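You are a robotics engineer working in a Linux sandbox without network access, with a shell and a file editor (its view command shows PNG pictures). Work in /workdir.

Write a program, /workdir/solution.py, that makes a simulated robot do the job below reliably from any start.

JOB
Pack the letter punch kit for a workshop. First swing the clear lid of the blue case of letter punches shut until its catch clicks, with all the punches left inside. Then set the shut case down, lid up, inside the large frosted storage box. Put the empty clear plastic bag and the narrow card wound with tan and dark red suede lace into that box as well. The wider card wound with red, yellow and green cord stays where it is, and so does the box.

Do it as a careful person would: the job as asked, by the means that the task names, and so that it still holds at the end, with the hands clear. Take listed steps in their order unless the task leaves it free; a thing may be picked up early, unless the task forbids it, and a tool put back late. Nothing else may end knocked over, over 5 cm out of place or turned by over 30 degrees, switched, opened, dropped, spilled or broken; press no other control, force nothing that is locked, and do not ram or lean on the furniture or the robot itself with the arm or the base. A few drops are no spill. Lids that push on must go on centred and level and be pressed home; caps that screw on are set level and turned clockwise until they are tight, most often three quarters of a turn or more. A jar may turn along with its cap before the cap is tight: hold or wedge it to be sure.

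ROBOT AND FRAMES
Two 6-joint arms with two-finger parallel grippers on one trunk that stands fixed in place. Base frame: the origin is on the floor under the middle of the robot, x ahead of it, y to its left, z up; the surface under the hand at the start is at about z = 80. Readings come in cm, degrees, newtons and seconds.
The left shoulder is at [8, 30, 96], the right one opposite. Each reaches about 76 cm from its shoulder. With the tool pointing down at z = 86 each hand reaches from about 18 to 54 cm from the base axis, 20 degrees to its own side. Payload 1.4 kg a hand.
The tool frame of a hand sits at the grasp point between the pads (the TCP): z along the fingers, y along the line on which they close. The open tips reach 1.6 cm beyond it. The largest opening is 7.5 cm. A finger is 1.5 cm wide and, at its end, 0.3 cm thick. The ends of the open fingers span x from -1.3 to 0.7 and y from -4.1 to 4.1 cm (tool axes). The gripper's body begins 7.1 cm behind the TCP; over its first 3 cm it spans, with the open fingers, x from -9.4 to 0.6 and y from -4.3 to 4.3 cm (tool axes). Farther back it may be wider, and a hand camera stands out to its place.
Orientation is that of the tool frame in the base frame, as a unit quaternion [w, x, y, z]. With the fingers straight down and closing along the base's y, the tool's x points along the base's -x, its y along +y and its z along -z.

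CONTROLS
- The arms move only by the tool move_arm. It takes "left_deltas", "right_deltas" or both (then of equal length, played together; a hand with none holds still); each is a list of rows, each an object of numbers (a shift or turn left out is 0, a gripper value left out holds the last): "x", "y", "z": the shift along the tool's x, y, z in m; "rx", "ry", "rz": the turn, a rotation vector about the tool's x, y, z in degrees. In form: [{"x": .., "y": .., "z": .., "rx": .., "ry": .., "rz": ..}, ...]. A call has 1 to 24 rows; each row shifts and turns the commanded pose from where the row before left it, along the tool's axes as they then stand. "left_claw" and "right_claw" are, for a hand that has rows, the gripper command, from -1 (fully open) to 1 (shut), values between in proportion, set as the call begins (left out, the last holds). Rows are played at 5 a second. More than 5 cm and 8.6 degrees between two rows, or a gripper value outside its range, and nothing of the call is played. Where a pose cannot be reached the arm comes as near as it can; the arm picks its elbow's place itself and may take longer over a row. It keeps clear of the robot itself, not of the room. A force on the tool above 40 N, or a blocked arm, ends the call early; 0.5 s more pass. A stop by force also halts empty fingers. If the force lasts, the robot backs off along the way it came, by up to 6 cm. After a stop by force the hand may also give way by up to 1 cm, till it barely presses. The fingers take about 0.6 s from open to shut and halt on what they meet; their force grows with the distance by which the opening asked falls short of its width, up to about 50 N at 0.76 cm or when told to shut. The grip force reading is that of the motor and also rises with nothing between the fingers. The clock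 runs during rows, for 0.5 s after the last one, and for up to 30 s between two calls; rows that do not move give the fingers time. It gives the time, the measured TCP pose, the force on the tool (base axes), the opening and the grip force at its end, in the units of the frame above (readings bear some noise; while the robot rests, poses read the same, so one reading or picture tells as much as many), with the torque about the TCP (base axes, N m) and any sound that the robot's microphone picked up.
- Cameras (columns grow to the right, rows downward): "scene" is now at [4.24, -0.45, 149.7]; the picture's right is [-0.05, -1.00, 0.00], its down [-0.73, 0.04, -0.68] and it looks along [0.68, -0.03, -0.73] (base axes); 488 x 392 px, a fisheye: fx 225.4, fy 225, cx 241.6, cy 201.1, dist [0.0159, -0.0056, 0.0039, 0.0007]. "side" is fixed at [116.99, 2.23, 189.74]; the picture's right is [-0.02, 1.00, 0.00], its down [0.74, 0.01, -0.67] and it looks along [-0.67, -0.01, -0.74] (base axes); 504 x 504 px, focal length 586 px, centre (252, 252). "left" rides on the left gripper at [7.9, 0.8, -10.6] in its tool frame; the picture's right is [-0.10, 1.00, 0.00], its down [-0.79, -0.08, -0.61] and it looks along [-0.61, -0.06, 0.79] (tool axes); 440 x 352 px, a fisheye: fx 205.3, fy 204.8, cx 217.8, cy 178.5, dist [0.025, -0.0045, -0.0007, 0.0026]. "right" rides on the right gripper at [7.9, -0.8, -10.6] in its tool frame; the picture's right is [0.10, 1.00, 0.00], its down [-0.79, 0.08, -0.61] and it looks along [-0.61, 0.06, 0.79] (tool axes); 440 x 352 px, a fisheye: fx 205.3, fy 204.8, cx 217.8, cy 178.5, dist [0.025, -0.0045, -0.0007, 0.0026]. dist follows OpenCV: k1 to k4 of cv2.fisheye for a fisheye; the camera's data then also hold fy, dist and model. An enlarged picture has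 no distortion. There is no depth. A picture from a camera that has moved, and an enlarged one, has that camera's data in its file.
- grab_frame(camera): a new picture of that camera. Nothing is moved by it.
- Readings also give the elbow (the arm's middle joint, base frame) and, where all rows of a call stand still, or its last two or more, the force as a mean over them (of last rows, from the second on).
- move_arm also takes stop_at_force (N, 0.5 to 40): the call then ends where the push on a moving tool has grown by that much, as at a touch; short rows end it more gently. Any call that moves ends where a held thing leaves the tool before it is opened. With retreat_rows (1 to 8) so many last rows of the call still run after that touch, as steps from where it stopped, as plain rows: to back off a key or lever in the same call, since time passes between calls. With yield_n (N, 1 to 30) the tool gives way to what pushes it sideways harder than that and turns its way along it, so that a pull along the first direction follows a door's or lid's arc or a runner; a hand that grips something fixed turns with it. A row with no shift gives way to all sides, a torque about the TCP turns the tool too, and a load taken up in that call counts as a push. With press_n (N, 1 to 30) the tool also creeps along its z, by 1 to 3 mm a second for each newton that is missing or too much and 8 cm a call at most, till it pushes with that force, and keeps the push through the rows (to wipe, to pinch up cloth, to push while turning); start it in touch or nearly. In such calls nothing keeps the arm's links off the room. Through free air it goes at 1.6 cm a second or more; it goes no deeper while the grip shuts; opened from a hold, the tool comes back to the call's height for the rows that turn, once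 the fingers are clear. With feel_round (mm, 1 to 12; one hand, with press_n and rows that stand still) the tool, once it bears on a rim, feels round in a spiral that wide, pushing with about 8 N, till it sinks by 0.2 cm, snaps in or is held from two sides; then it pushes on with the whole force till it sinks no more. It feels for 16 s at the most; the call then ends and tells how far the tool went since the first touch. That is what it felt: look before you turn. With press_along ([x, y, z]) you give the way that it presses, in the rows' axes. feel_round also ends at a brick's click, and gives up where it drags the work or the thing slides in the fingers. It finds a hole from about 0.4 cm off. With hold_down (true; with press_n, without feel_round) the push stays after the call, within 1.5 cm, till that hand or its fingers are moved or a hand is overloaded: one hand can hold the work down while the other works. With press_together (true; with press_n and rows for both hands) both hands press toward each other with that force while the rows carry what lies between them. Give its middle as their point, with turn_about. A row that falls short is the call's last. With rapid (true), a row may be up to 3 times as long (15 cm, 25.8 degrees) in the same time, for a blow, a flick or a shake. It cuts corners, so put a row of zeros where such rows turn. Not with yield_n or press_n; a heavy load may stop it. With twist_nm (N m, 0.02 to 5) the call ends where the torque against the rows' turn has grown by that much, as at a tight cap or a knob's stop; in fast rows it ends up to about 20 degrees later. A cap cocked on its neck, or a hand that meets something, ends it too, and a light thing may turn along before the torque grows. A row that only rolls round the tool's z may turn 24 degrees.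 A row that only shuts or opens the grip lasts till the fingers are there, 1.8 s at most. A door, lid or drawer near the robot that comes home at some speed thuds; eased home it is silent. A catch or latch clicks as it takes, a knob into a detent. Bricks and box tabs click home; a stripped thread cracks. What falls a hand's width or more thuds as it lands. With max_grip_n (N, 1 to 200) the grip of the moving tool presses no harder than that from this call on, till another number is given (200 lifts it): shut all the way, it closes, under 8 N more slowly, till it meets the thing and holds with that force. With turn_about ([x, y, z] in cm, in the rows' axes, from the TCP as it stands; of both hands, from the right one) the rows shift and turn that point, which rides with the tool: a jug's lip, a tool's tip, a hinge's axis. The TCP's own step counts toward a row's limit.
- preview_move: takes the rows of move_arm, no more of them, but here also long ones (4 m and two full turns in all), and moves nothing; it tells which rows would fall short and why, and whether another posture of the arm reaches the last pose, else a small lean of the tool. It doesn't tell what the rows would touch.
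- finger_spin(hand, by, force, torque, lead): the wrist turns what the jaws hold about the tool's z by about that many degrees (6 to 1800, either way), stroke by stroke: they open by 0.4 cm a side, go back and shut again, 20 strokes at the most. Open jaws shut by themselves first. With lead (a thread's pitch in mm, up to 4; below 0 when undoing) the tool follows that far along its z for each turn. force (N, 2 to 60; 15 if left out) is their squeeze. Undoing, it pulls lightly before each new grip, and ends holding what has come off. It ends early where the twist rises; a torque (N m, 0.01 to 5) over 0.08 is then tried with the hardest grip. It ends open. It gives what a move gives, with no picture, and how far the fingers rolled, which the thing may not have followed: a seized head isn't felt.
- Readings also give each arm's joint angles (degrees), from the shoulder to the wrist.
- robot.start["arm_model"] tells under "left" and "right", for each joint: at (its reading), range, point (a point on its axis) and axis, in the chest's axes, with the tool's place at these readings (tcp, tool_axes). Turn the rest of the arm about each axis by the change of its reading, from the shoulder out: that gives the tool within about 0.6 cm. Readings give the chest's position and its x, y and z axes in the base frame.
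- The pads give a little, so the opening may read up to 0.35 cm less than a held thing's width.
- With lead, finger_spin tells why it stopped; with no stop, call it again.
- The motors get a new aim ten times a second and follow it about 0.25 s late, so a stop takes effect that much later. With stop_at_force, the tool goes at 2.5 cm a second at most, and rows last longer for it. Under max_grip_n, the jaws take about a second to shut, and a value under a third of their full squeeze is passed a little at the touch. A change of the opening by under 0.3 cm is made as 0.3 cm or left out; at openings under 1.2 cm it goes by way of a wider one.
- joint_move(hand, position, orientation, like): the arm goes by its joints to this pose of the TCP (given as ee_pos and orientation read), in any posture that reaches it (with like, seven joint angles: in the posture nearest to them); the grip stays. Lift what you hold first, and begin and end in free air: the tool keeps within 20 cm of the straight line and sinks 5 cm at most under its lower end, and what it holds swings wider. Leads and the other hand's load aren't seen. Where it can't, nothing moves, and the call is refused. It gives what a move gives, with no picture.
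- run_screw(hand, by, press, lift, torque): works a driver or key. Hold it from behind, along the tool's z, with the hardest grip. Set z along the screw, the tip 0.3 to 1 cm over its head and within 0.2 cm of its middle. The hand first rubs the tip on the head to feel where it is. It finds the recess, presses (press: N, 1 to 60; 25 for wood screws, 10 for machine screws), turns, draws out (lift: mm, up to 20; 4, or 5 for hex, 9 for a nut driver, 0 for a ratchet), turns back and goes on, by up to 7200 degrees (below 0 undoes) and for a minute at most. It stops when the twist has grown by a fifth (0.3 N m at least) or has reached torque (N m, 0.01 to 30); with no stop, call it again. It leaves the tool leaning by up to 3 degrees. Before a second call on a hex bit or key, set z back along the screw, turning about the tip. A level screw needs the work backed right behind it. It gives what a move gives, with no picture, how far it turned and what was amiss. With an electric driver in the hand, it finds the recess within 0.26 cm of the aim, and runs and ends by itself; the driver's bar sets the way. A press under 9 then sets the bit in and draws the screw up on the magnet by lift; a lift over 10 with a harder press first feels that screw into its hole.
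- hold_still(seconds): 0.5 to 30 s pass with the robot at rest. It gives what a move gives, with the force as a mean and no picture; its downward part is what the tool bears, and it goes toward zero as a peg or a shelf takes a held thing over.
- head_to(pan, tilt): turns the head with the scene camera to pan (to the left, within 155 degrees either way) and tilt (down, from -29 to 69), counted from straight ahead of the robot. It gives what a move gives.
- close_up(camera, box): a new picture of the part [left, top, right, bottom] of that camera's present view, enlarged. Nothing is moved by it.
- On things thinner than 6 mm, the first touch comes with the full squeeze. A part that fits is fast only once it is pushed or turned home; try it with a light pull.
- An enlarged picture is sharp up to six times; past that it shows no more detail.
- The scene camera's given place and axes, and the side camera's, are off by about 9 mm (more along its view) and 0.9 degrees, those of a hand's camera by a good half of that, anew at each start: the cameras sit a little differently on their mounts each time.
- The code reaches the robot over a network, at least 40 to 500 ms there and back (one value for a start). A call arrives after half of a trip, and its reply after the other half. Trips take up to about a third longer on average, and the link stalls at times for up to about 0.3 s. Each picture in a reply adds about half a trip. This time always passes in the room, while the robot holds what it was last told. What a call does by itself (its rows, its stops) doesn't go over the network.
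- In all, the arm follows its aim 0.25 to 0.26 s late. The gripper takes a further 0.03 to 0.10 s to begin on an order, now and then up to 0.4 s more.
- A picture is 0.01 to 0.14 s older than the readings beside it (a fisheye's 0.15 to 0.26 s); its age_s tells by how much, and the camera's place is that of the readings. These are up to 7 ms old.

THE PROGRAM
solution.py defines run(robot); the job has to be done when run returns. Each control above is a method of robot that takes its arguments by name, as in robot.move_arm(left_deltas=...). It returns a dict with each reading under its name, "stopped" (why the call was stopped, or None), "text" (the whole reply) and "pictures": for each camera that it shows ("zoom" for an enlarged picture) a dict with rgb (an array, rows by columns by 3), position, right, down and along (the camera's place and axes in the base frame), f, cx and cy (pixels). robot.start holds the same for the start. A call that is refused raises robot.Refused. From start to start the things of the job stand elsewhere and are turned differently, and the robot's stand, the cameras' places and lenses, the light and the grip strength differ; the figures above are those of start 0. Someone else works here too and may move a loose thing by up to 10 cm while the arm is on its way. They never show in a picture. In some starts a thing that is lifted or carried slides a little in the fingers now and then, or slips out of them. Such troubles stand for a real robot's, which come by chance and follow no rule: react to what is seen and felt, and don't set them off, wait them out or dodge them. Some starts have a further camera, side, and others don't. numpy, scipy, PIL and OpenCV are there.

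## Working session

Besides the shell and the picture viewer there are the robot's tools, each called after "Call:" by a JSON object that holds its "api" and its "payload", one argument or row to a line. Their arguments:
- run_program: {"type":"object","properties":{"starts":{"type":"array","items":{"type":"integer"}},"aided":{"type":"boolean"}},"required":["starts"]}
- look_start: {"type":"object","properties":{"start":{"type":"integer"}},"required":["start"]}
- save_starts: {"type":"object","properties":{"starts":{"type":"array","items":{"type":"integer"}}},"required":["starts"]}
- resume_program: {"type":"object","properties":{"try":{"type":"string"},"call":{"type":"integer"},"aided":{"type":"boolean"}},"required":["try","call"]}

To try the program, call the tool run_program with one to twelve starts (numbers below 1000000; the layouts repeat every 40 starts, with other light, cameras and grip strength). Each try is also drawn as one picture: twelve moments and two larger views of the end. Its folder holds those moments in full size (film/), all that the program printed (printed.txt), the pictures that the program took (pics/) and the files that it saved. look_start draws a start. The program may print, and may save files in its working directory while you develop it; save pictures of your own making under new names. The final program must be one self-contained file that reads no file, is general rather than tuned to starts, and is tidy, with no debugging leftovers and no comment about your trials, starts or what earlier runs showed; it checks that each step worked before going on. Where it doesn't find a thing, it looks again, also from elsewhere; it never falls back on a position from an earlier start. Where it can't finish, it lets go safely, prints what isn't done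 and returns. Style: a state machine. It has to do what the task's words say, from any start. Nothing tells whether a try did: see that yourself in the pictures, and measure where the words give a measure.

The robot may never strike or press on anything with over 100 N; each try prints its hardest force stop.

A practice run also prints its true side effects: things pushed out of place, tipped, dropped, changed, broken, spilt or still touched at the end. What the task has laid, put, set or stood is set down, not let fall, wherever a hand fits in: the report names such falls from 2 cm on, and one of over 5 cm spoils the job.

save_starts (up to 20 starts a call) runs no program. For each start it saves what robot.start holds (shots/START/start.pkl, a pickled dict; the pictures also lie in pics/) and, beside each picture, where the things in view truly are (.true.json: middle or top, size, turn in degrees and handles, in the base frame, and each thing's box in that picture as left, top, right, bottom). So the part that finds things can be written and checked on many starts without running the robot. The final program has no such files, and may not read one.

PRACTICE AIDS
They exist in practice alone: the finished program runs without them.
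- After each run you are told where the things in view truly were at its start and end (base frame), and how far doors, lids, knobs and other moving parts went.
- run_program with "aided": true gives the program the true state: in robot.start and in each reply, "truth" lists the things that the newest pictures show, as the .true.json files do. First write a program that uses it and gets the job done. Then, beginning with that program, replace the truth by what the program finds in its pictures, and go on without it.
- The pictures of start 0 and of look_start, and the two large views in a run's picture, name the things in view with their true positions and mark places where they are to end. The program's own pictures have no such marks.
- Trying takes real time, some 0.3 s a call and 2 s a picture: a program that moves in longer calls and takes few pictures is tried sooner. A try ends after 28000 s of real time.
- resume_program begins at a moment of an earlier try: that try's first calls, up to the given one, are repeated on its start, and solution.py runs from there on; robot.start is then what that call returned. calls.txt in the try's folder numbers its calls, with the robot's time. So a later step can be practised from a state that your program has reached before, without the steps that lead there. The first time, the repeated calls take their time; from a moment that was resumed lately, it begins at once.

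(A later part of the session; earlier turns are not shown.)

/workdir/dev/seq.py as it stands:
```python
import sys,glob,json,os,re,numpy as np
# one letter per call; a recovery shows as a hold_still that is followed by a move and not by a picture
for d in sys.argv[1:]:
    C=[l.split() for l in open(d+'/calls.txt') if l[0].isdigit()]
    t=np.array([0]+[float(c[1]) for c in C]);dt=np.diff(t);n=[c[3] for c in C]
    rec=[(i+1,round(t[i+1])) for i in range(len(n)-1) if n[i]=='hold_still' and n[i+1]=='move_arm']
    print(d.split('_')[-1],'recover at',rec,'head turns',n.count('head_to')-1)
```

View /workdir/view/a.png

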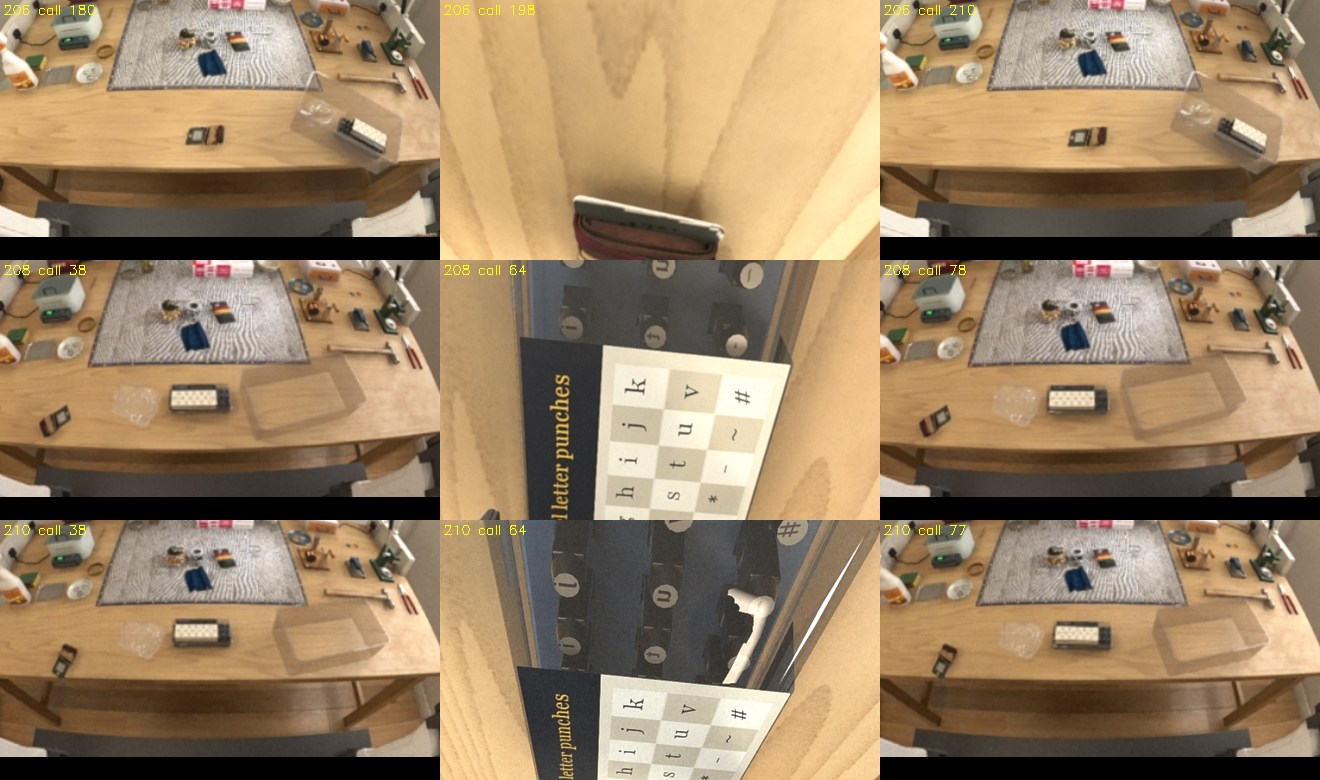

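Call:
{"api": "run_program", "payload": {
  "starts": [215,216,217,218,219,220,221,222,223,224,225,227]
}}

```text
start 215: the program ran to its end; ended at 468 s after 220 calls; force stops 0; side effects: none; picture: runs/031_start215/film.png
truly, at the start (base frame, cm): punch case lid middle [44.1, 0.0, 85.7], turned to 105.0 degrees (shut 0.0, open 105.0); letter punch case middle [37.3, 0.0, 81.4], turned -90.0 degrees; frosted storage box top [37.5, -30.0, 80.3], turned -90.0 degrees; clear cord bag middle [37.5, 19.0, 81.2]; frosted storage box middle [37.5, -30.0, 85.2], turned -90.0 degrees; suede lace card middle [37.6, 36.9, 81.2], turned -47.0 degrees; letter punch middle [39.5, -7.5, 82.6], turned -90.0 degrees; letter punch middle [37.5, -7.5, 82.6], turned -90.0 degrees; letter punch middle [39.5, 7.5, 82.6], turned -90.0 degrees; letter punch middle [37.5, 7.5, 82.6], turned -90.0 degrees; letter punch middle [35.5, -7.5, 82.6], turned -90.0 degrees; letter punch middle [35.5, 7.5, 82.6], turned -90.0 degrees; letter punch middle [39.5, -6.0, 82.6], turned -90.0 degrees; letter punch middle [37.5, -6.0, 82.6], turned -90.0 degrees; letter punch middle [39.5, 6.0, 82.6], turned -90.0 degrees; letter punch middle [37.5, 6.0, 82.6], turned -90.0 degrees
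truly, at the end (base frame, cm): punch case lid middle [37.8, -23.6, 85.1], turned to -0.0 degrees (shut 0.0, open 105.0); letter punch case middle [38.0, -23.5, 81.8], turned 90.0 degrees; frosted storage box top [37.5, -30.0, 80.3], turned -90.0 degrees; clear cord bag middle [36.7, -38.7, 80.8]; frosted storage box middle [37.5, -30.0, 85.2], turned -90.0 degrees; suede lace card middle [37.2, -38.8, 81.9], turned 178.0 degrees; letter punch middle [35.8, -31.1, 83.0], turned 90.0 degrees; letter punch middle [35.8, -29.6, 83.0], turned 90.0 degrees; letter punch middle [35.8, -28.0, 83.0], turned 90.0 degrees
truly, parts that move: punch case lid turns from 0 (shut) to 105 (open) degrees: 105 at the start, -0 to 105 on the way, -0 at the end; spray bottle trigger turns from 0 (shut) to 20 (open) degrees: -0 at the start, -0 to -0 on the way, -0 at the end; coil winder crank turns from 0 (shut) to 360 (open) degrees: 0 at the start, 0 to 0 on the way, 0 at the end; copper wire reel turns from 0 (shut) to 360 (open) degrees: 0 at the start, 0 to 0 on the way, 0 at the end
The kit is packed.

start 216: the program ran to its end; ended at 713 s after 340 calls; force stops 0; side effects: none; picture: runs/031_start216/film.png
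truly, at the start (base frame, cm): punch case lid middle [49.1, 5.0, 85.7], turned to 105.0 degrees (shut 0.0, open 105.0); letter punch case middle [42.3, 5.0, 81.4], turned -90.0 degrees; frosted storage box top [38.0, -22.7, 80.3], turned 92.0 degrees; clear cord bag middle [42.5, 24.0, 81.2]; frosted storage box middle [38.0, -22.7, 85.2], turned 92.0 degrees; suede lace card middle [50.4, 46.6, 81.2], turned -74.0 degrees; letter punch middle [40.5, 12.5, 82.6], turned -90.0 degrees; letter punch middle [42.5, 12.5, 82.6], turned -90.0 degrees; letter punch middle [44.5, 12.5, 82.6], turned -90.0 degrees; letter punch middle [40.5, 11.0, 82.6], turned -90.0 degrees; letter punch middle [42.5, 11.0, 82.6], turned -90.0 degrees; letter punch middle [44.5, 11.0, 82.6], turned -90.0 degrees; letter punch middle [40.5, 9.5, 82.6], turned -90.0 degrees; letter punch middle [42.5, 9.5, 82.6], turned -90.0 degrees; letter punch middle [44.5, 9.5, 82.6], turned -90.0 degrees; letter punch middle [40.5, 8.0, 82.6], turned -90.0 degrees
truly, at the end (base frame, cm): punch case lid middle [39.8, -29.1, 85.1], turned to -0.0 degrees (shut 0.0, open 105.0); letter punch case middle [39.6, -29.1, 81.8], turned -87.0 degrees; frosted storage box top [38.0, -22.7, 80.3], turned 92.0 degrees; clear cord bag middle [38.0, -14.5, 80.9]; frosted storage box middle [38.0, -22.7, 85.2], turned 92.0 degrees; suede lace card middle [35.9, -14.5, 81.9], turned -4.0 degrees; letter punch middle [38.2, -36.7, 83.0], turned -88.0 degrees; letter punch middle [38.1, -35.2, 83.0], turned -88.0 degrees; letter punch middle [38.0, -33.7, 83.0], turned -88.0 degrees; letter punch middle [40.2, -36.6, 83.0], turned -87.0 degrees; letter punch middle [40.1, -35.1, 83.0], turned -87.0 degrees
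truly, parts that move: punch case lid turns from 0 (shut) to 105 (open) degrees: 105 at the start, -0 to 105 on the way, -0 at the end; coil winder crank turns from 0 (shut) to 360 (open) degrees: 0 at the start, 0 to 0 on the way, 0 at the end; copper wire reel turns from 0 (shut) to 360 (open) degrees: 0 at the start, 0 to 0 on the way, 0 at the end; spray bottle trigger turns from 0 (shut) to 20 (open) degrees: -0 at the start, -0 to -0 on the way, -0 at the end; ultrasonic cleaner lid turns from 0 (shut) to 98 (open) degrees: -0 at the start, -0 to -0 on the way, -0 at the end
The kit is packed.

start 217: the program ran to its end; ended at 737 s after 351 calls; force stops 0; side effects: none; picture: runs/031_start217/film.png
truly, at the start (base frame, cm): punch case lid middle [54.1, 0.0, 85.7], turned to 105.0 degrees (shut 0.0, open 105.0); letter punch case middle [47.3, 0.0, 81.4], turned -90.0 degrees; frosted storage box top [44.9, -30.1, 80.3], turned -90.0 degrees; clear cord bag middle [47.5, 19.0, 81.2]; frosted storage box middle [44.9, -30.1, 85.2], turned -90.0 degrees; suede lace card middle [39.2, 44.2, 81.2], turned 96.0 degrees; letter punch middle [45.5, 7.5, 82.6], turned -90.0 degrees; letter punch middle [45.5, -7.5, 82.6], turned -90.0 degrees; letter punch middle [47.5, 7.5, 82.6], turned -90.0 degrees; letter punch middle [47.5, -7.5, 82.6], turned -90.0 degrees; letter punch middle [49.5, 7.5, 82.6], turned -90.0 degrees; letter punch middle [49.5, -7.5, 82.6], turned -90.0 degrees; letter punch middle [45.5, 6.0, 82.6], turned -90.0 degrees; letter punch middle [45.5, -6.0, 82.6], turned -90.0 degrees; letter punch middle [47.5, 6.0, 82.6], turned -90.0 degrees; letter punch middle [47.5, -6.0, 82.6], turned -90.0 degrees
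truly, at the end (base frame, cm): punch case lid middle [44.8, -23.8, 85.1], turned to -0.0 degrees (shut 0.0, open 105.0); letter punch case middle [44.9, -23.8, 81.8], turned 91.0 degrees; frosted storage box top [44.9, -30.1, 80.3], turned -90.0 degrees; clear cord bag middle [44.9, -38.4, 80.8]; frosted storage box middle [44.9, -30.1, 85.2], turned -90.0 degrees; suede lace card middle [44.5, -38.2, 81.8], turned 178.0 degrees
truly, parts that move: punch case lid turns from 0 (shut) to 105 (open) degrees: 105 at the start, -0 to 105 on the way, -0 at the end; coil winder crank turns from 0 (shut) to 360 (open) degrees: 0 at the start, 0 to 0 on the way, 0 at the end; copper wire reel turns from 0 (shut) to 360 (open) degrees: 0 at the start, 0 to 0 on the way, 0 at the end; spray bottle trigger turns from 0 (shut) to 20 (open) degrees: -0 at the start, -0 to -0 on the way, -0 at the end
The kit is packed.

start 218: the program ran to its end; ended at 407 s after 217 calls; force stops 0; side effects: none; picture: runs/031_start218/film.png
truly, at the start (base frame, cm): punch case lid middle [44.1, 0.0, 85.7], turned to 105.0 degrees (shut 0.0, open 105.0); letter punch case middle [37.3, 0.0, 81.4], turned -90.0 degrees; frosted storage box top [39.9, -30.1, 80.3], turned -90.0 degrees; clear cord bag middle [37.5, 19.0, 81.2]; frosted storage box middle [39.9, -30.1, 85.2], turned -90.0 degrees; suede lace card middle [46.3, 36.8, 81.2], turned 76.0 degrees; letter punch middle [39.5, 7.5, 82.6], turned -90.0 degrees; letter punch middle [37.5, 7.5, 82.6], turned -90.0 degrees; letter punch middle [39.5, -7.5, 82.6], turned -90.0 degrees; letter punch middle [37.5, -7.5, 82.6], turned -90.0 degrees; letter punch middle [35.5, 7.5, 82.6], turned -90.0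 degrees; letter punch middle [35.5, -7.5, 82.6], turned -90.0 degrees; copper ring middle [57.2, 44.5, 80.7], turned -90.0 degrees; letter punch middle [39.5, 6.0, 82.6], turned -90.0 degrees; letter punch middle [37.5, 6.0, 82.6], turned -90.0 degrees; letter punch middle [39.5, -6.0, 82.6], turned -90.0 degrees
truly, at the end (base frame, cm): punch case lid middle [39.7, -23.3, 85.1], turned to -0.0 degrees (shut 0.0, open 105.0); letter punch case middle [39.9, -23.3, 81.8], turned 90.0 degrees; frosted storage box top [39.9, -30.1, 80.3], turned -90.0 degrees; clear cord bag middle [39.7, -39.1, 80.8]; frosted storage box middle [39.9, -30.1, 85.2], turned -90.0 degrees; suede lace card middle [39.5, -38.7, 81.9], turned 178.0 degrees; letter punch middle [37.6, -30.8, 83.0], turned 90.0 degrees
truly, parts that move: punch case lid turns from 0 (shut) to 105 (open) degrees: 105 at the start, -0 to 105 on the way, -0 at the end; spray bottle trigger turns from 0 (shut) to 20 (open) degrees: -0 at the start, -0 to -0 on the way, -0 at the end
The kit is packed.

start 219: the program ran to its end; ended at 537 s after 261 calls; force stops 0; side effects: none; picture: runs/031_start219/film.png
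truly, at the start (base frame, cm): punch case lid middle [49.1, 5.0, 85.7], turned to 105.0 degrees (shut 0.0, open 105.0); letter punch case middle [42.3, 5.0, 81.4], turned -90.0 degrees; frosted storage box top [39.5, -32.8, 80.3], turned -106.0 degrees; clear cord bag middle [42.5, 24.0, 81.2]; frosted storage box middle [39.5, -32.8, 85.2], turned -106.0 degrees; suede lace card middle [40.9, 52.4, 81.2], turned -171.0 degrees; letter punch middle [40.5, 12.5, 82.6], turned -90.0 degrees; letter punch middle [42.5, 12.5, 82.6], turned -90.0 degrees; letter punch middle [44.5, 12.5, 82.6], turned -90.0 degrees; letter punch middle [40.5, 11.0, 82.6], turned -90.0 degrees; letter punch middle [42.5, 11.0, 82.6], turned -90.0 degrees; letter punch middle [44.5, 11.0, 82.6], turned -90.0 degrees; letter punch middle [40.5, 9.5, 82.6], turned -90.0 degrees; letter punch middle [42.5, 9.5, 82.6], turned -90.0 degrees; letter punch middle [44.5, 9.5, 82.6], turned -90.0 degrees; letter punch middle [40.5, 8.0, 82.6], turned -90.0 degrees
truly, at the end (base frame, cm): punch case lid middle [41.5, -27.1, 85.1], turned to -0.0 degrees (shut 0.0, open 105.0); letter punch case middle [41.3, -27.1, 81.8], turned -107.0 degrees; frosted storage box top [39.5, -32.8, 80.3], turned -106.0 degrees; clear cord bag middle [38.7, -40.9, 80.8]; frosted storage box middle [39.5, -32.8, 85.2], turned -106.0 degrees; suede lace card middle [37.5, -42.0, 81.9], turned -17.0 degrees; letter punch middle [37.4, -33.8, 83.0], turned -107.0 degrees; letter punch middle [37.8, -32.3, 83.0], turned -107.0 degrees; letter punch middle [39.3, -34.4, 83.0], turned -107.0 degrees; letter punch middle [38.3, -30.9, 83.0], turned -107.0 degrees; letter punch middle [39.8, -32.9, 83.0], turned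 -107.0 degrees; letter punch middle [41.3, -34.9, 83.0], turned -107.0 degrees; letter punch middle [40.2, -31.5, 83.0], turned -107.0 degrees; letter punch middle [41.7, -33.5, 83.0], turned -107.0 degrees
truly, parts that move: punch case lid turns from 0 (shut) to 105 (open) degrees: 105 at the start, -0 to 105 on the way, -0 at the end; coil winder crank turns from 0 (shut) to 360 (open) degrees: 0 at the start, 0 to 0 on the way, 0 at the end; copper wire reel turns from 0 (shut) to 360 (open) degrees: 0 at the start, 0 to 0 on the way, 0 at the end; spray bottle trigger turns from 0 (shut) to 20 (open) degrees: -0 at the start, -0 to -0 on the way, -0 at the end; ultrasonic cleaner start key slides from 0 (shut) to 2 (open) mm: -0 at the start, -0 to -0 on the way, -0 at the end
The kit is packed.

start 220: the program ran to its end; ended at 420 s after 224 calls; force stops 0; side effects: none; picture: runs/031_start220/film.png
truly, at the start (base frame, cm): punch case lid middle [54.1, -10.0, 85.7], turned to 105.0 degrees (shut 0.0, open 105.0); letter punch case middle [47.3, -10.0, 81.4], turned -90.0 degrees; frosted storage box top [45.4, -47.5, 80.3], turned 74.0 degrees; clear cord bag middle [47.5, 9.0, 81.2]; frosted storage box middle [45.4, -47.5, 85.2], turned 74.0 degrees; suede lace card middle [40.9, 33.6, 81.2], turned -180.0 degrees; letter punch middle [45.5, -17.5, 82.6], turned -90.0 degrees; letter punch middle [45.5, -16.0, 82.6], turned -90.0 degrees; letter punch middle [47.5, -17.5, 82.6], turned -90.0 degrees; letter punch middle [45.5, -14.5, 82.6], turned -90.0 degrees; letter punch middle [47.5, -16.0, 82.6], turned -90.0 degrees; letter punch middle [45.5, -13.0, 82.6], turned -90.0 degrees; letter punch middle [49.5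, -17.5, 82.6], turned -90.0 degrees; letter punch middle [47.5, -14.5, 82.6], turned -90.0 degrees; letter punch middle [49.5, -16.0, 82.6], turned -90.0 degrees; letter punch middle [45.5, -11.5, 82.6], turned -90.0 degrees
truly, at the end (base frame, cm): punch case lid middle [47.6, -41.9, 85.1], turned to -0.0 degrees (shut 0.0, open 105.0); letter punch case middle [47.4, -41.8, 81.8], turned -107.0 degrees; frosted storage box top [45.4, -47.5, 80.3], turned 74.0 degrees; clear cord bag middle [43.0, -56.1, 81.0]; frosted storage box middle [45.4, -47.5, 85.2], turned 74.0 degrees; suede lace card middle [43.0, -55.9, 81.8], turned 160.0 degrees; letter punch middle [43.6, -48.5, 83.0], turned -107.0 degrees; letter punch middle [44.0, -47.1, 83.0], turned -107.0 degrees; letter punch middle [44.4, -45.6, 83.0], turned -107.0 degrees
truly, parts that move: punch case lid turns from 0 (shut) to 105 (open) degrees: 105 at the start, -0 to 105 on the way, -0 at the end; coil winder crank turns from 0 (shut) to 360 (open) degrees: 0 at the start, 0 to 0 on the way, 0 at the end; copper wire reel turns from 0 (shut) to 360 (open) degrees: 0 at the start, 0 to 0 on the way, 0 at the end; spray bottle trigger turns from 0 (shut) to 20 (open) degrees: -0 at the start, -0 to -0 on the way, -0 at the end; ultrasonic cleaner start key slides from 0 (shut) to 2 (open) mm: -0 at the start, -0 to -0 on the way, -0 at the end
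The kit is packed.

start 221: the program ran to its end; ended at 492 s after 276 calls; force stops 0; side effects: none; picture: runs/031_start221/film.png
truly, at the start (base frame, cm): punch case lid middle [54.1, 5.0, 85.7], turned to 105.0 degrees (shut 0.0, open 105.0); letter punch case middle [47.3, 5.0, 81.4], turned -90.0 degrees; frosted storage box top [49.3, -28.9, 80.3], turned -101.0 degrees; clear cord bag middle [47.5, 24.0, 81.2]; frosted storage box middle [49.3, -28.9, 85.2], turned -101.0 degrees; suede lace card middle [42.5, 35.2, 81.2], turned -88.0 degrees; letter punch middle [45.5, 12.5, 82.6], turned -90.0 degrees; letter punch middle [47.5, 12.5, 82.6], turned -90.0 degrees; letter punch middle [45.5, 11.0, 82.6], turned -90.0 degrees; letter punch middle [49.5, 12.5, 82.6], turned -90.0 degrees; letter punch middle [47.5, 11.0, 82.6], turned -90.0 degrees; letter punch middle [45.5, 9.5, 82.6], turned -90.0 degrees; letter punch middle [49.5, 11.0, 82.6], turned -90.0 degrees; letter punch middle [47.5, 9.5, 82.6], turned -90.0 degrees; letter punch middle [49.5, 9.5, 82.6], turned -90.0 degrees; letter punch middle [45.5, 8.0, 82.6], turned -90.0 degrees
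truly, at the end (base frame, cm): punch case lid middle [47.6, -34.8, 85.1], turned to -0.0 degrees (shut 0.0, open 105.0); letter punch case middle [47.7, -34.8, 81.8], turned 79.0 degrees; frosted storage box top [49.3, -28.9, 80.3], turned -101.0 degrees; clear cord bag middle [53.8, -21.0, 80.8]; frosted storage box middle [49.3, -28.9, 85.2], turned -101.0 degrees; suede lace card middle [51.6, -20.0, 81.8], turned -15.0 degrees; letter punch middle [44.1, -41.7, 83.0], turned 79.0 degrees
truly, parts that move: punch case lid turns from 0 (shut) to 105 (open) degrees: 105 at the start, -0 to 105 on the way, -0 at the end; coil winder crank turns from 0 (shut) to 360 (open) degrees: 0 at the start, 0 to 0 on the way, 0 at the end; copper wire reel turns from 0 (shut) to 360 (open) degrees: 0 at the start, 0 to 0 on the way, 0 at the end
The kit is packed.

start 222: the program ran to its end; ended at 467 s after 217 calls; force stops 0; side effects: none; picture: runs/031_start222/film.png
truly, at the start (base frame, cm): punch case lid middle [49.1, -15.0, 85.7], turned to 105.0 degrees (shut 0.0, open 105.0); letter punch case middle [42.3, -15.0, 81.4], turned -90.0 degrees; frosted storage box top [39.5, -51.9, 80.3], turned 102.0 degrees; clear cord bag middle [42.5, 4.0, 81.2]; frosted storage box middle [39.5, -51.9, 85.2], turned 102.0 degrees; suede lace card middle [47.3, 22.2, 81.2], turned -61.0 degrees; letter punch middle [44.5, -22.5, 82.6], turned -90.0 degrees; letter punch middle [40.5, -15.0, 82.6], turned -90.0 degrees; letter punch middle [40.5, -13.5, 82.6], turned -90.0 degrees; letter punch middle [40.5, -12.0, 82.6], turned -90.0 degrees; letter punch middle [42.5, -12.0, 82.6], turned -90.0 degrees; letter punch middle [44.5,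 -13.5, 82.6], turned -90.0 degrees; letter punch middle [40.5, -10.5, 82.6], turned -90.0 degrees; letter punch middle [44.5, -12.0, 82.6], turned -90.0 degrees; letter punch middle [42.5, -10.5, 82.6], turned -90.0 degrees; copper ring middle [62.2, 29.5, 80.7], turned -90.0 degrees
truly, at the end (base frame, cm): punch case lid middle [41.9, -58.4, 85.1], turned to -0.0 degrees (shut 0.0, open 105.0); letter punch case middle [42.1, -58.3, 81.8], turned 103.0 degrees; frosted storage box top [39.5, -51.9, 80.3], turned 102.0 degrees; clear cord bag middle [43.5, -43.7, 82.4]; frosted storage box middle [39.5, -51.9, 85.2], turned 102.0 degrees; suede lace card middle [38.0, -43.5, 81.6], turned 7.0 degrees; letter punch middle [38.2, -51.5, 83.0], turned 103.0 degrees; letter punch middle [38.6, -52.9, 83.0], turned 103.0 degrees; letter punch middle [38.9, -54.4, 83.0], turned 103.0 degrees; letter punch middle [39.2, -55.9, 83.0], turned 103.0 degrees; letter punch middle [39.6, -57.3, 83.0], turned 103.0 degrees; letter punch middle [39.9, -58.8, 83.0], turned 103.0 degrees; letter punch middle [40.2, -51.0, 83.0], turned 103.0 degrees; letter punch middle [40.5, -52.5, 83.0], turned 103.0 degrees; letter punch middle [40.8, -54.0, 83.0], turned 103.0 degrees; letter punch middle [40.2, -60.3, 83.0], turned 103.0 degrees
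truly, parts that move: punch case lid turns from 0 (shut) to 105 (open) degrees: 105 at the start, -0 to 105 on the way, -0 at the end; coil winder crank turns from 0 (shut) to 360 (open) degrees: 0 at the start, 0 to 0 on the way, 0 at the end; copper wire reel turns from 0 (shut) to 360 (open) degrees: 0 at the start, 0 to 0 on the way, 0 at the end; spray bottle trigger turns from 0 (shut) to 20 (open) degrees: -0 at the start, -0 to -0 on the way, -0 at the end
The kit is packed.

start 223: the program ran to its end; ended at 409 s after 218 calls; force stops 0; side effects: none; picture: runs/031_start223/film.png
truly, at the start (base frame, cm): punch case lid middle [49.1, 10.0, 85.7], turned to 105.0 degrees (shut 0.0, open 105.0); letter punch case middle [42.3, 10.0, 81.4], turned -90.0 degrees; frosted storage box top [37.2, -17.5, 80.3], turned 94.0 degrees; clear cord bag middle [42.5, 29.0, 81.2]; frosted storage box middle [37.2, -17.5, 85.2], turned 94.0 degrees; suede lace card middle [46.8, 52.7, 81.2], turned 156.0 degrees; letter punch middle [40.5, 17.5, 82.6], turned -90.0 degrees; letter punch middle [42.5, 17.5, 82.6], turned -90.0 degrees; letter punch middle [44.5, 17.5, 82.6], turned -90.0 degrees; letter punch middle [40.5, 16.0, 82.6], turned -90.0 degrees; letter punch middle [42.5, 16.0, 82.6], turned -90.0 degrees; letter punch middle [44.5, 16.0, 82.6], turned -90.0 degrees; letter punch middle [40.5, 14.5, 82.6], turned -90.0 degrees; letter punch middle [42.5, 14.5, 82.6], turned -90.0 degrees; letter punch middle [44.5, 14.5, 82.6], turned -90.0 degrees; letter punch middle [40.5, 13.0, 82.6], turned -90.0 degrees
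truly, at the end (base frame, cm): punch case lid middle [37.0, -11.2, 85.1], turned to -0.0 degrees (shut 0.0, open 105.0); letter punch case middle [36.8, -11.3, 81.8], turned -79.0 degrees; frosted storage box top [37.2, -17.5, 80.3], turned 94.0 degrees; clear cord bag middle [36.7, -12.0, 87.4]; frosted storage box middle [37.2, -17.5, 85.2], turned 94.0 degrees; suede lace card middle [37.9, -27.2, 81.6], turned -179.0 degrees
truly, parts that move: punch case lid turns from 0 (shut) to 105 (open) degrees: 105 at the start, -0 to 105 on the way, -0 at the end; coil winder crank turns from 0 (shut) to 360 (open) degrees: 0 at the start, 0 to 0 on the way, 0 at the end; copper wire reel turns from 0 (shut) to 360 (open) degrees: 0 at the start, 0 to 0 on the way, 0 at the end; spray bottle trigger turns from 0 (shut) to 20 (open) degrees: -0 at the start, -0 to -0 on the way, -0 at the end; ultrasonic cleaner lid turns from 0 (shut) to 98 (open) degrees: -0 at the start, -0 to -0 on the way, -0 at the end
The kit is packed.

start 224: the program ran to its end; ended at 550 s after 268 calls; force stops 0; side effects: none; picture: runs/031_start224/film.png
truly, at the start (base frame, cm): punch case lid middle [49.1, 5.0, 85.7], turned to 105.0 degrees (shut 0.0, open 105.0); letter punch case middle [42.3, 5.0, 81.4], turned -90.0 degrees; frosted storage box top [39.0, -28.8, 80.3], turned 71.0 degrees; clear cord bag middle [42.5, 24.0, 81.2]; frosted storage box middle [39.0, -28.8, 85.2], turned 71.0 degrees; suede lace card middle [45.8, 43.9, 81.2], turned -146.0 degrees; letter punch middle [40.5, 12.5, 82.6], turned -90.0 degrees; letter punch middle [42.5, 12.5, 82.6], turned -90.0 degrees; letter punch middle [44.5, 12.5, 82.6], turned -90.0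 degrees; letter punch middle [40.5, 11.0, 82.6], turned -90.0 degrees; letter punch middle [42.5, 11.0, 82.6], turned -90.0 degrees; letter punch middle [44.5, 11.0, 82.6], turned -90.0 degrees; letter punch middle [40.5, 9.5, 82.6], turned -90.0 degrees; letter punch middle [42.5, 9.5, 82.6], turned -90.0 degrees; letter punch middle [44.5, 9.5, 82.6], turned -90.0 degrees; letter punch middle [40.5, 8.0, 82.6], turned -90.0 degrees
truly, at the end (base frame, cm): punch case lid middle [41.6, -22.5, 85.1], turned to -0.0 degrees (shut 0.0, open 105.0); letter punch case middle [41.4, -22.5, 81.8], turned -109.0 degrees; frosted storage box top [39.0, -28.8, 80.3], turned 71.0 degrees; clear cord bag middle [36.2, -36.8, 80.8]; frosted storage box middle [39.0, -28.8, 85.2], turned 71.0 degrees; suede lace card middle [36.4, -36.4, 81.8], turned 158.0 degrees; letter punch middle [37.3, -29.0, 83.0], turned -109.0 degrees; letter punch middle [39.2, -29.7, 83.0], turned -109.0 degrees; letter punch middle [37.8, -27.6, 83.0], turned -109.0 degrees
truly, parts that move: punch case lid turns from 0 (shut) to 105 (open) degrees: 105 at the start, -0 to 105 on the way, -0 at the end; coil winder crank turns from 0 (shut) to 360 (open) degrees: 0 at the start, 0 to 0 on the way, 0 at the end; copper wire reel turns from 0 (shut) to 360 (open) degrees: 0 at the start, 0 to 0 on the way, 0 at the end; spray bottle trigger turns from 0 (shut) to 20 (open) degrees: -0 at the start, -0 to -0 on the way, -0 at the end; ultrasonic cleaner start key slides from 0 (shut) to 2 (open) mm: -0 at the start, -0 to -0 on the way, -0 at the end
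The kit is packed.

start 225: the program ran to its end; ended at 527 s after 253 calls; force stops 0; side effects: none; picture: runs/031_start225/film.png
truly, at the start (base frame, cm): punch case lid middle [49.1, 10.0, 85.7], turned to 105.0 degrees (shut 0.0, open 105.0); letter punch case middle [42.3, 10.0, 81.4], turned -90.0 degrees; frosted storage box top [42.5, -27.1, 80.3], turned 103.0 degrees; clear cord bag middle [42.5, 29.0, 81.2]; frosted storage box middle [42.5, -27.1, 85.2], turned 103.0 degrees; suede lace card middle [47.3, 50.3, 81.2], turned 50.0 degrees; letter punch middle [40.5, 17.5, 82.6], turned -90.0 degrees; letter punch middle [42.5, 17.5, 82.6], turned -90.0 degrees; letter punch middle [44.5, 17.5, 82.6], turned -90.0 degrees; letter punch middle [40.5, 16.0, 82.6], turned -90.0 degrees; letter punch middle [42.5, 16.0, 82.6], turned -90.0 degrees; letter punch middle [44.5, 16.0, 82.6], turned -90.0 degrees; letter punch middle [40.5, 14.5, 82.6], turned -90.0 degrees; letter punch middle [42.5, 14.5, 82.6], turned -90.0 degrees; letter punch middle [44.5, 14.5, 82.6], turned -90.0 degrees; letter punch middle [40.5, 13.0, 82.6], turned -90.0 degrees
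truly, at the end (base frame, cm): punch case lid middle [41.6, -20.9, 85.1], turned to -0.0 degrees (shut 0.0, open 105.0); letter punch case middle [41.4, -21.0, 81.8], turned -78.0 degrees; frosted storage box top [42.5, -27.1, 80.3], turned 103.0 degrees; clear cord bag middle [40.5, -36.7, 80.9]; frosted storage box middle [42.5, -27.1, 85.2], turned 103.0 degrees; suede lace card middle [43.6, -36.5, 81.7], turned -170.0 degrees
truly, parts that move: punch case lid turns from 0 (shut) to 105 (open) degrees: 105 at the start, -0 to 105 on the way, -0 at the end; coil winder crank turns from 0 (shut) to 360 (open) degrees: 0 at the start, 0 to 0 on the way, 0 at the end; copper wire reel turns from 0 (shut) to 360 (open) degrees: 0 at the start, 0 to 0 on the way, 0 at the end; spray bottle trigger turns from 0 (shut) to 20 (open) degrees: -0 at the start, -0 to -0 on the way, -0 at the end; ultrasonic cleaner start key slides from 0 (shut) to 2 (open) mm: -0 at the start, -0 to -0 on the way, -0 at the end; punch guide turns from 0 (shut) to 100 (open) degrees: -0 at the start, -0 to -0 on the way, -0 at the end
The kit is packed.

start 227: the program ran to its end; ended at 571 s after 253 calls; force stops 0; side effects: none; picture: runs/031_start227/film.png
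truly, at the start (base frame, cm): punch case lid middle [49.1, 5.0, 85.7], turned to 105.0 degrees (shut 0.0, open 105.0); letter punch case middle [42.3, 5.0, 81.4], turned -90.0 degrees; frosted storage box top [40.6, -32.1, 80.3], turned -105.0 degrees; clear cord bag middle [42.5, 24.0, 81.2]; frosted storage box middle [40.6, -32.1, 85.2], turned -105.0 degrees; suede lace card middle [44.3, 46.1, 81.2], turned 115.0 degrees; letter punch middle [40.5, 12.5, 82.6], turned -90.0 degrees; letter punch middle [42.5, 12.5, 82.6], turned -90.0 degrees; letter punch middle [44.5, 12.5, 82.6], turned -90.0 degrees; letter punch middle [40.5, 11.0, 82.6], turned -90.0 degrees; letter punch middle [42.5, 11.0, 82.6], turned -90.0 degrees; letter punch middle [44.5, 11.0, 82.6], turned -90.0 degrees; letter punch middle [40.5, 9.5, 82.6], turned -90.0 degrees; letter punch middle [42.5, 9.5, 82.6], turned -90.0 degrees; letter punch middle [44.5, 9.5, 82.6], turned -90.0 degrees; letter punch middle [40.5, 8.0, 82.6], turned -90.0 degrees
truly, at the end (base frame, cm): punch case lid middle [40.2, -38.7, 85.1], turned to -0.0 degrees (shut 0.0, open 105.0); letter punch case middle [40.4, -38.7, 81.8], turned 76.0 degrees; frosted storage box top [40.6, -32.1, 80.3], turned -105.0 degrees; clear cord bag middle [40.3, -23.0, 81.0]; frosted storage box middle [40.6, -32.1, 85.2], turned -105.0 degrees; suede lace card middle [42.8, -23.3, 81.9], turned 161.0 degrees; letter punch middle [36.4, -45.5, 83.0], turned 76.0 degrees; letter punch middle [36.7, -44.0, 83.0], turned 76.0 degrees; letter punch middle [37.1, -42.6, 83.0], turned 76.0 degrees; letter punch middle [38.3, -46.0, 83.0], turned 76.0 degrees; letter punch middle [37.5, -41.1, 83.0], turned 76.0 degrees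; letter punch middle [38.7, -44.5, 83.0], turned 76.0 degrees; letter punch middle [39.1, -43.1, 83.0], turned 76.0 degrees; letter punch middle [37.9, -39.7, 83.0], turned 76.0 degrees; letter punch middle [40.4, -46.5, 83.0], turned 76.0 degrees; letter punch middle [39.5, -41.6, 83.0], turned 76.0 degrees
truly, parts that move: punch case lid turns from 0 (shut) to 105 (open) degrees: 105 at the start, -0 to 105 on the way, -0 at the end; spray bottle trigger turns from 0 (shut) to 20 (open) degrees: -0 at the start, -0 to -0 on the way, -0 at the end
The kit is packed.
```

```bash
cd /workdir; python3 dev/seq.py runs/031_*; cat runs/031_*/printed.txt | sort | uniq -c; awk '{printf "%s:%s(%s) ", $1, substr($4,1,4), $2}' runs/031_start223/calls.txt | cut -c1-5000 | fold -w 200; ls runs/031_start223/pics | grep png | tr '\n' ' '
```

```text
start215 recover at [] head turns 0
start216 recover at [(292, 608)] head turns 0
start217 recover at [(289, 605)] head turns 0
start218 recover at [(167, 306)] head turns 0
start219 recover at [] head turns 0
start220 recover at [] head turns 0
start221 recover at [] head turns 0
start222 recover at [] head turns 0
start223 recover at [] head turns 0
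start224 recover at [] head turns 0
start225 recover at [] head turns 0
start227 recover at [] head turns 0
     12 The kit is packed.
1:move(1.8) 2:move(3.6) 3:move(8.2) 4:hold(9.3) 5:grab(9.4) 6:clos(9.5) 7:move(11.6) 8:move(13.2) 9:move(16.6) 10:move(19.9) 11:hold(21.1) 12:grab(21.2) 13:clos(21.3) 14:head(22.9) 15:grab(22.9) 16:cl
os(28.1) 17:clos(31.4) 18:clos(33.4) 19:move(35.8) 20:move(39.4) 21:move(43.0) 22:hold(44.1) 23:grab(44.2) 24:clos(44.5) 25:move(47.2) 26:move(50.0) 27:move(51.6) 28:move(53.2) 29:move(54.7) 30:move(5
6.1) 31:move(57.6) 32:move(59.0) 33:move(60.4) 34:move(64.2) 35:move(67.9) 36:move(70.1) 37:move(72.1) 38:move(75.3) 39:move(78.5) 40:grab(78.5) 41:clos(78.6) 42:clos(82.0) 43:clos(83.8) 44:move(87.7)
 45:move(91.7) 46:move(95.7) 47:hold(96.9) 48:grab(97.0) 49:move(100.7) 50:hold(102.0) 51:grab(102.1) 52:clos(102.3) 53:clos(102.5) 54:move(104.6) 55:hold(105.8) 56:clos(105.9) 57:move(107.4) 58:hold(
108.6) 59:clos(108.6) 60:move(110.4) 61:hold(111.6) 62:clos(111.7) 63:move(113.2) 64:hold(114.4) 65:clos(114.4) 66:move(116.0) 67:move(117.4) 68:move(118.8) 69:move(120.2) 70:move(121.5) 71:move(123.3
) 72:move(126.9) 73:move(127.9) 74:hold(129.1) 75:clos(129.1) 76:move(131.9) 77:clos(132.0) 78:hold(135.2) 79:clos(135.3) 80:move(139.5) 81:move(141.1) 82:hold(142.2) 83:clos(142.3) 84:move(143.9) 85:
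move(145.1) 86:move(146.5) 87:move(147.9) 88:move(149.2) 89:move(150.6) 90:move(152.0) 91:move(153.4) 92:move(154.8) 93:move(156.8) 94:move(159.1) 95:move(161.1) 96:move(165.3) 97:move(169.5) 98:grab(
169.5) 99:clos(169.7) 100:clos(172.8) 101:clos(174.8) 102:grab(175.7) 103:move(177.7) 104:move(181.7) 105:move(185.7) 106:hold(186.8) 107:grab(186.9) 108:move(192.0) 109:move(195.6) 110:hold(196.7) 11
1:grab(196.8) 112:move(199.2) 113:move(200.6) 114:move(202.0) 115:move(203.4) 116:move(204.8) 117:move(206.2) 118:move(207.6) 119:move(208.9) 120:move(210.3) 121:move(211.5) 122:move(218.1) 123:move(2
21.5) 124:move(222.4) 125:move(226.1) 126:move(229.7) 127:clos(229.7) 128:move(234.7) 129:move(236.1) 130:move(237.7) 131:move(239.0) 132:move(240.4) 133:move(242.4) 134:move(244.8) 135:move(246.4) 13
6:move(250.6) 137:move(254.7) 138:grab(254.8) 139:clos(254.9) 140:clos(257.9) 141:clos(259.7) 142:move(265.4) 143:move(270.0) 144:hold(271.2) 145:grab(271.3) 146:clos(271.5) 147:move(274.6) 148:hold(2
75.7) 149:clos(275.9) 150:move(277.6) 151:hold(278.8) 152:clos(278.9) 153:move(280.3) 154:move(281.7) 155:move(283.1) 156:move(284.3) 157:move(287.1) 158:move(290.3) 159:move(291.3) 160:move(295.3) 16
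1:move(299.3) 162:move(302.7) 163:move(304.1) 164:move(305.4) 165:move(306.6) 166:move(308.0) 167:move(309.4) 168:move(310.8) 169:move(312.1) 170:move(314.1) 171:move(315.9) 172:move(317.9) 173:move(3
22.3) 174:move(326.6) 175:grab(326.7) 176:clos(326.8) 177:clos(329.9) 178:clos(331.8) 179:move(334.1) 180:move(338.6) 181:move(342.9) 182:hold(344.1) 183:grab(344.2) 184:move(350.6) 185:hold(351.7) 18
6:grab(351.8) 187:clos(352.0) 188:move(355.1) 189:hold(356.3) 190:clos(356.3) 191:move(358.0) 192:hold(359.2) 193:clos(359.3) 194:move(360.7) 195:move(362.1) 196:move(363.5) 197:move(366.3) 198:move(3
69.5) 199:move(370.7) 200:move(375.5) 201:clos(375.6) 202:move(381.1) 203:move(382.4) 204:move(383.8) 205:move(385.0) 206:move(386.4) 207:move(387.8) 208:move(389.1) 209:move(390.5) 210:move(392.5) 21
1:move(394.3) 212:move(396.3) 213:move(400.2) 214:move(404.2) 215:grab(404.3) 216:clos(404.4) 217:clos(407.4) 218:clos(409.0) 
000_left.png 000_right.png 000_scene.png 000_side.png 006_left.png 007_zoom.png 014_right.png 015_zoom.png 018_scene.png 019_zoom.png 021_zoom.png 022_zoom.png 029_left.png 030_zoom.png 052_scene.png 053_zoom.png 054_zoom.png 055_zoom.png 063_left.png 067_left.png 068_zoom.png 069_zoom.png 072_zoom.png 076_zoom.png 079_zoom.png 083_zoom.png 095_zoom.png 097_zoom.png 100_zoom.png 104_zoom.png 122_scene.png 123_zoom.png 124_zoom.png 125_zoom.png 126_scene.png 132_left.png 137_left.png 156_zoom.png 168_scene.png 169_zoom.png 170_zoom.png 171_zoom.png 176_left.png 177_zoom.png 180_zoom.png 183_zoom.png 209_scene.png 210_zoom.png 211_zoom.png 212_zoom.png 218_right.png 221_right.png 222_zoom.png 225_zoom.png 228_zoom.png 237_zoom.png 253_scene.png 254_zoom.png 255_zoom.png 256_zoom.png 
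```

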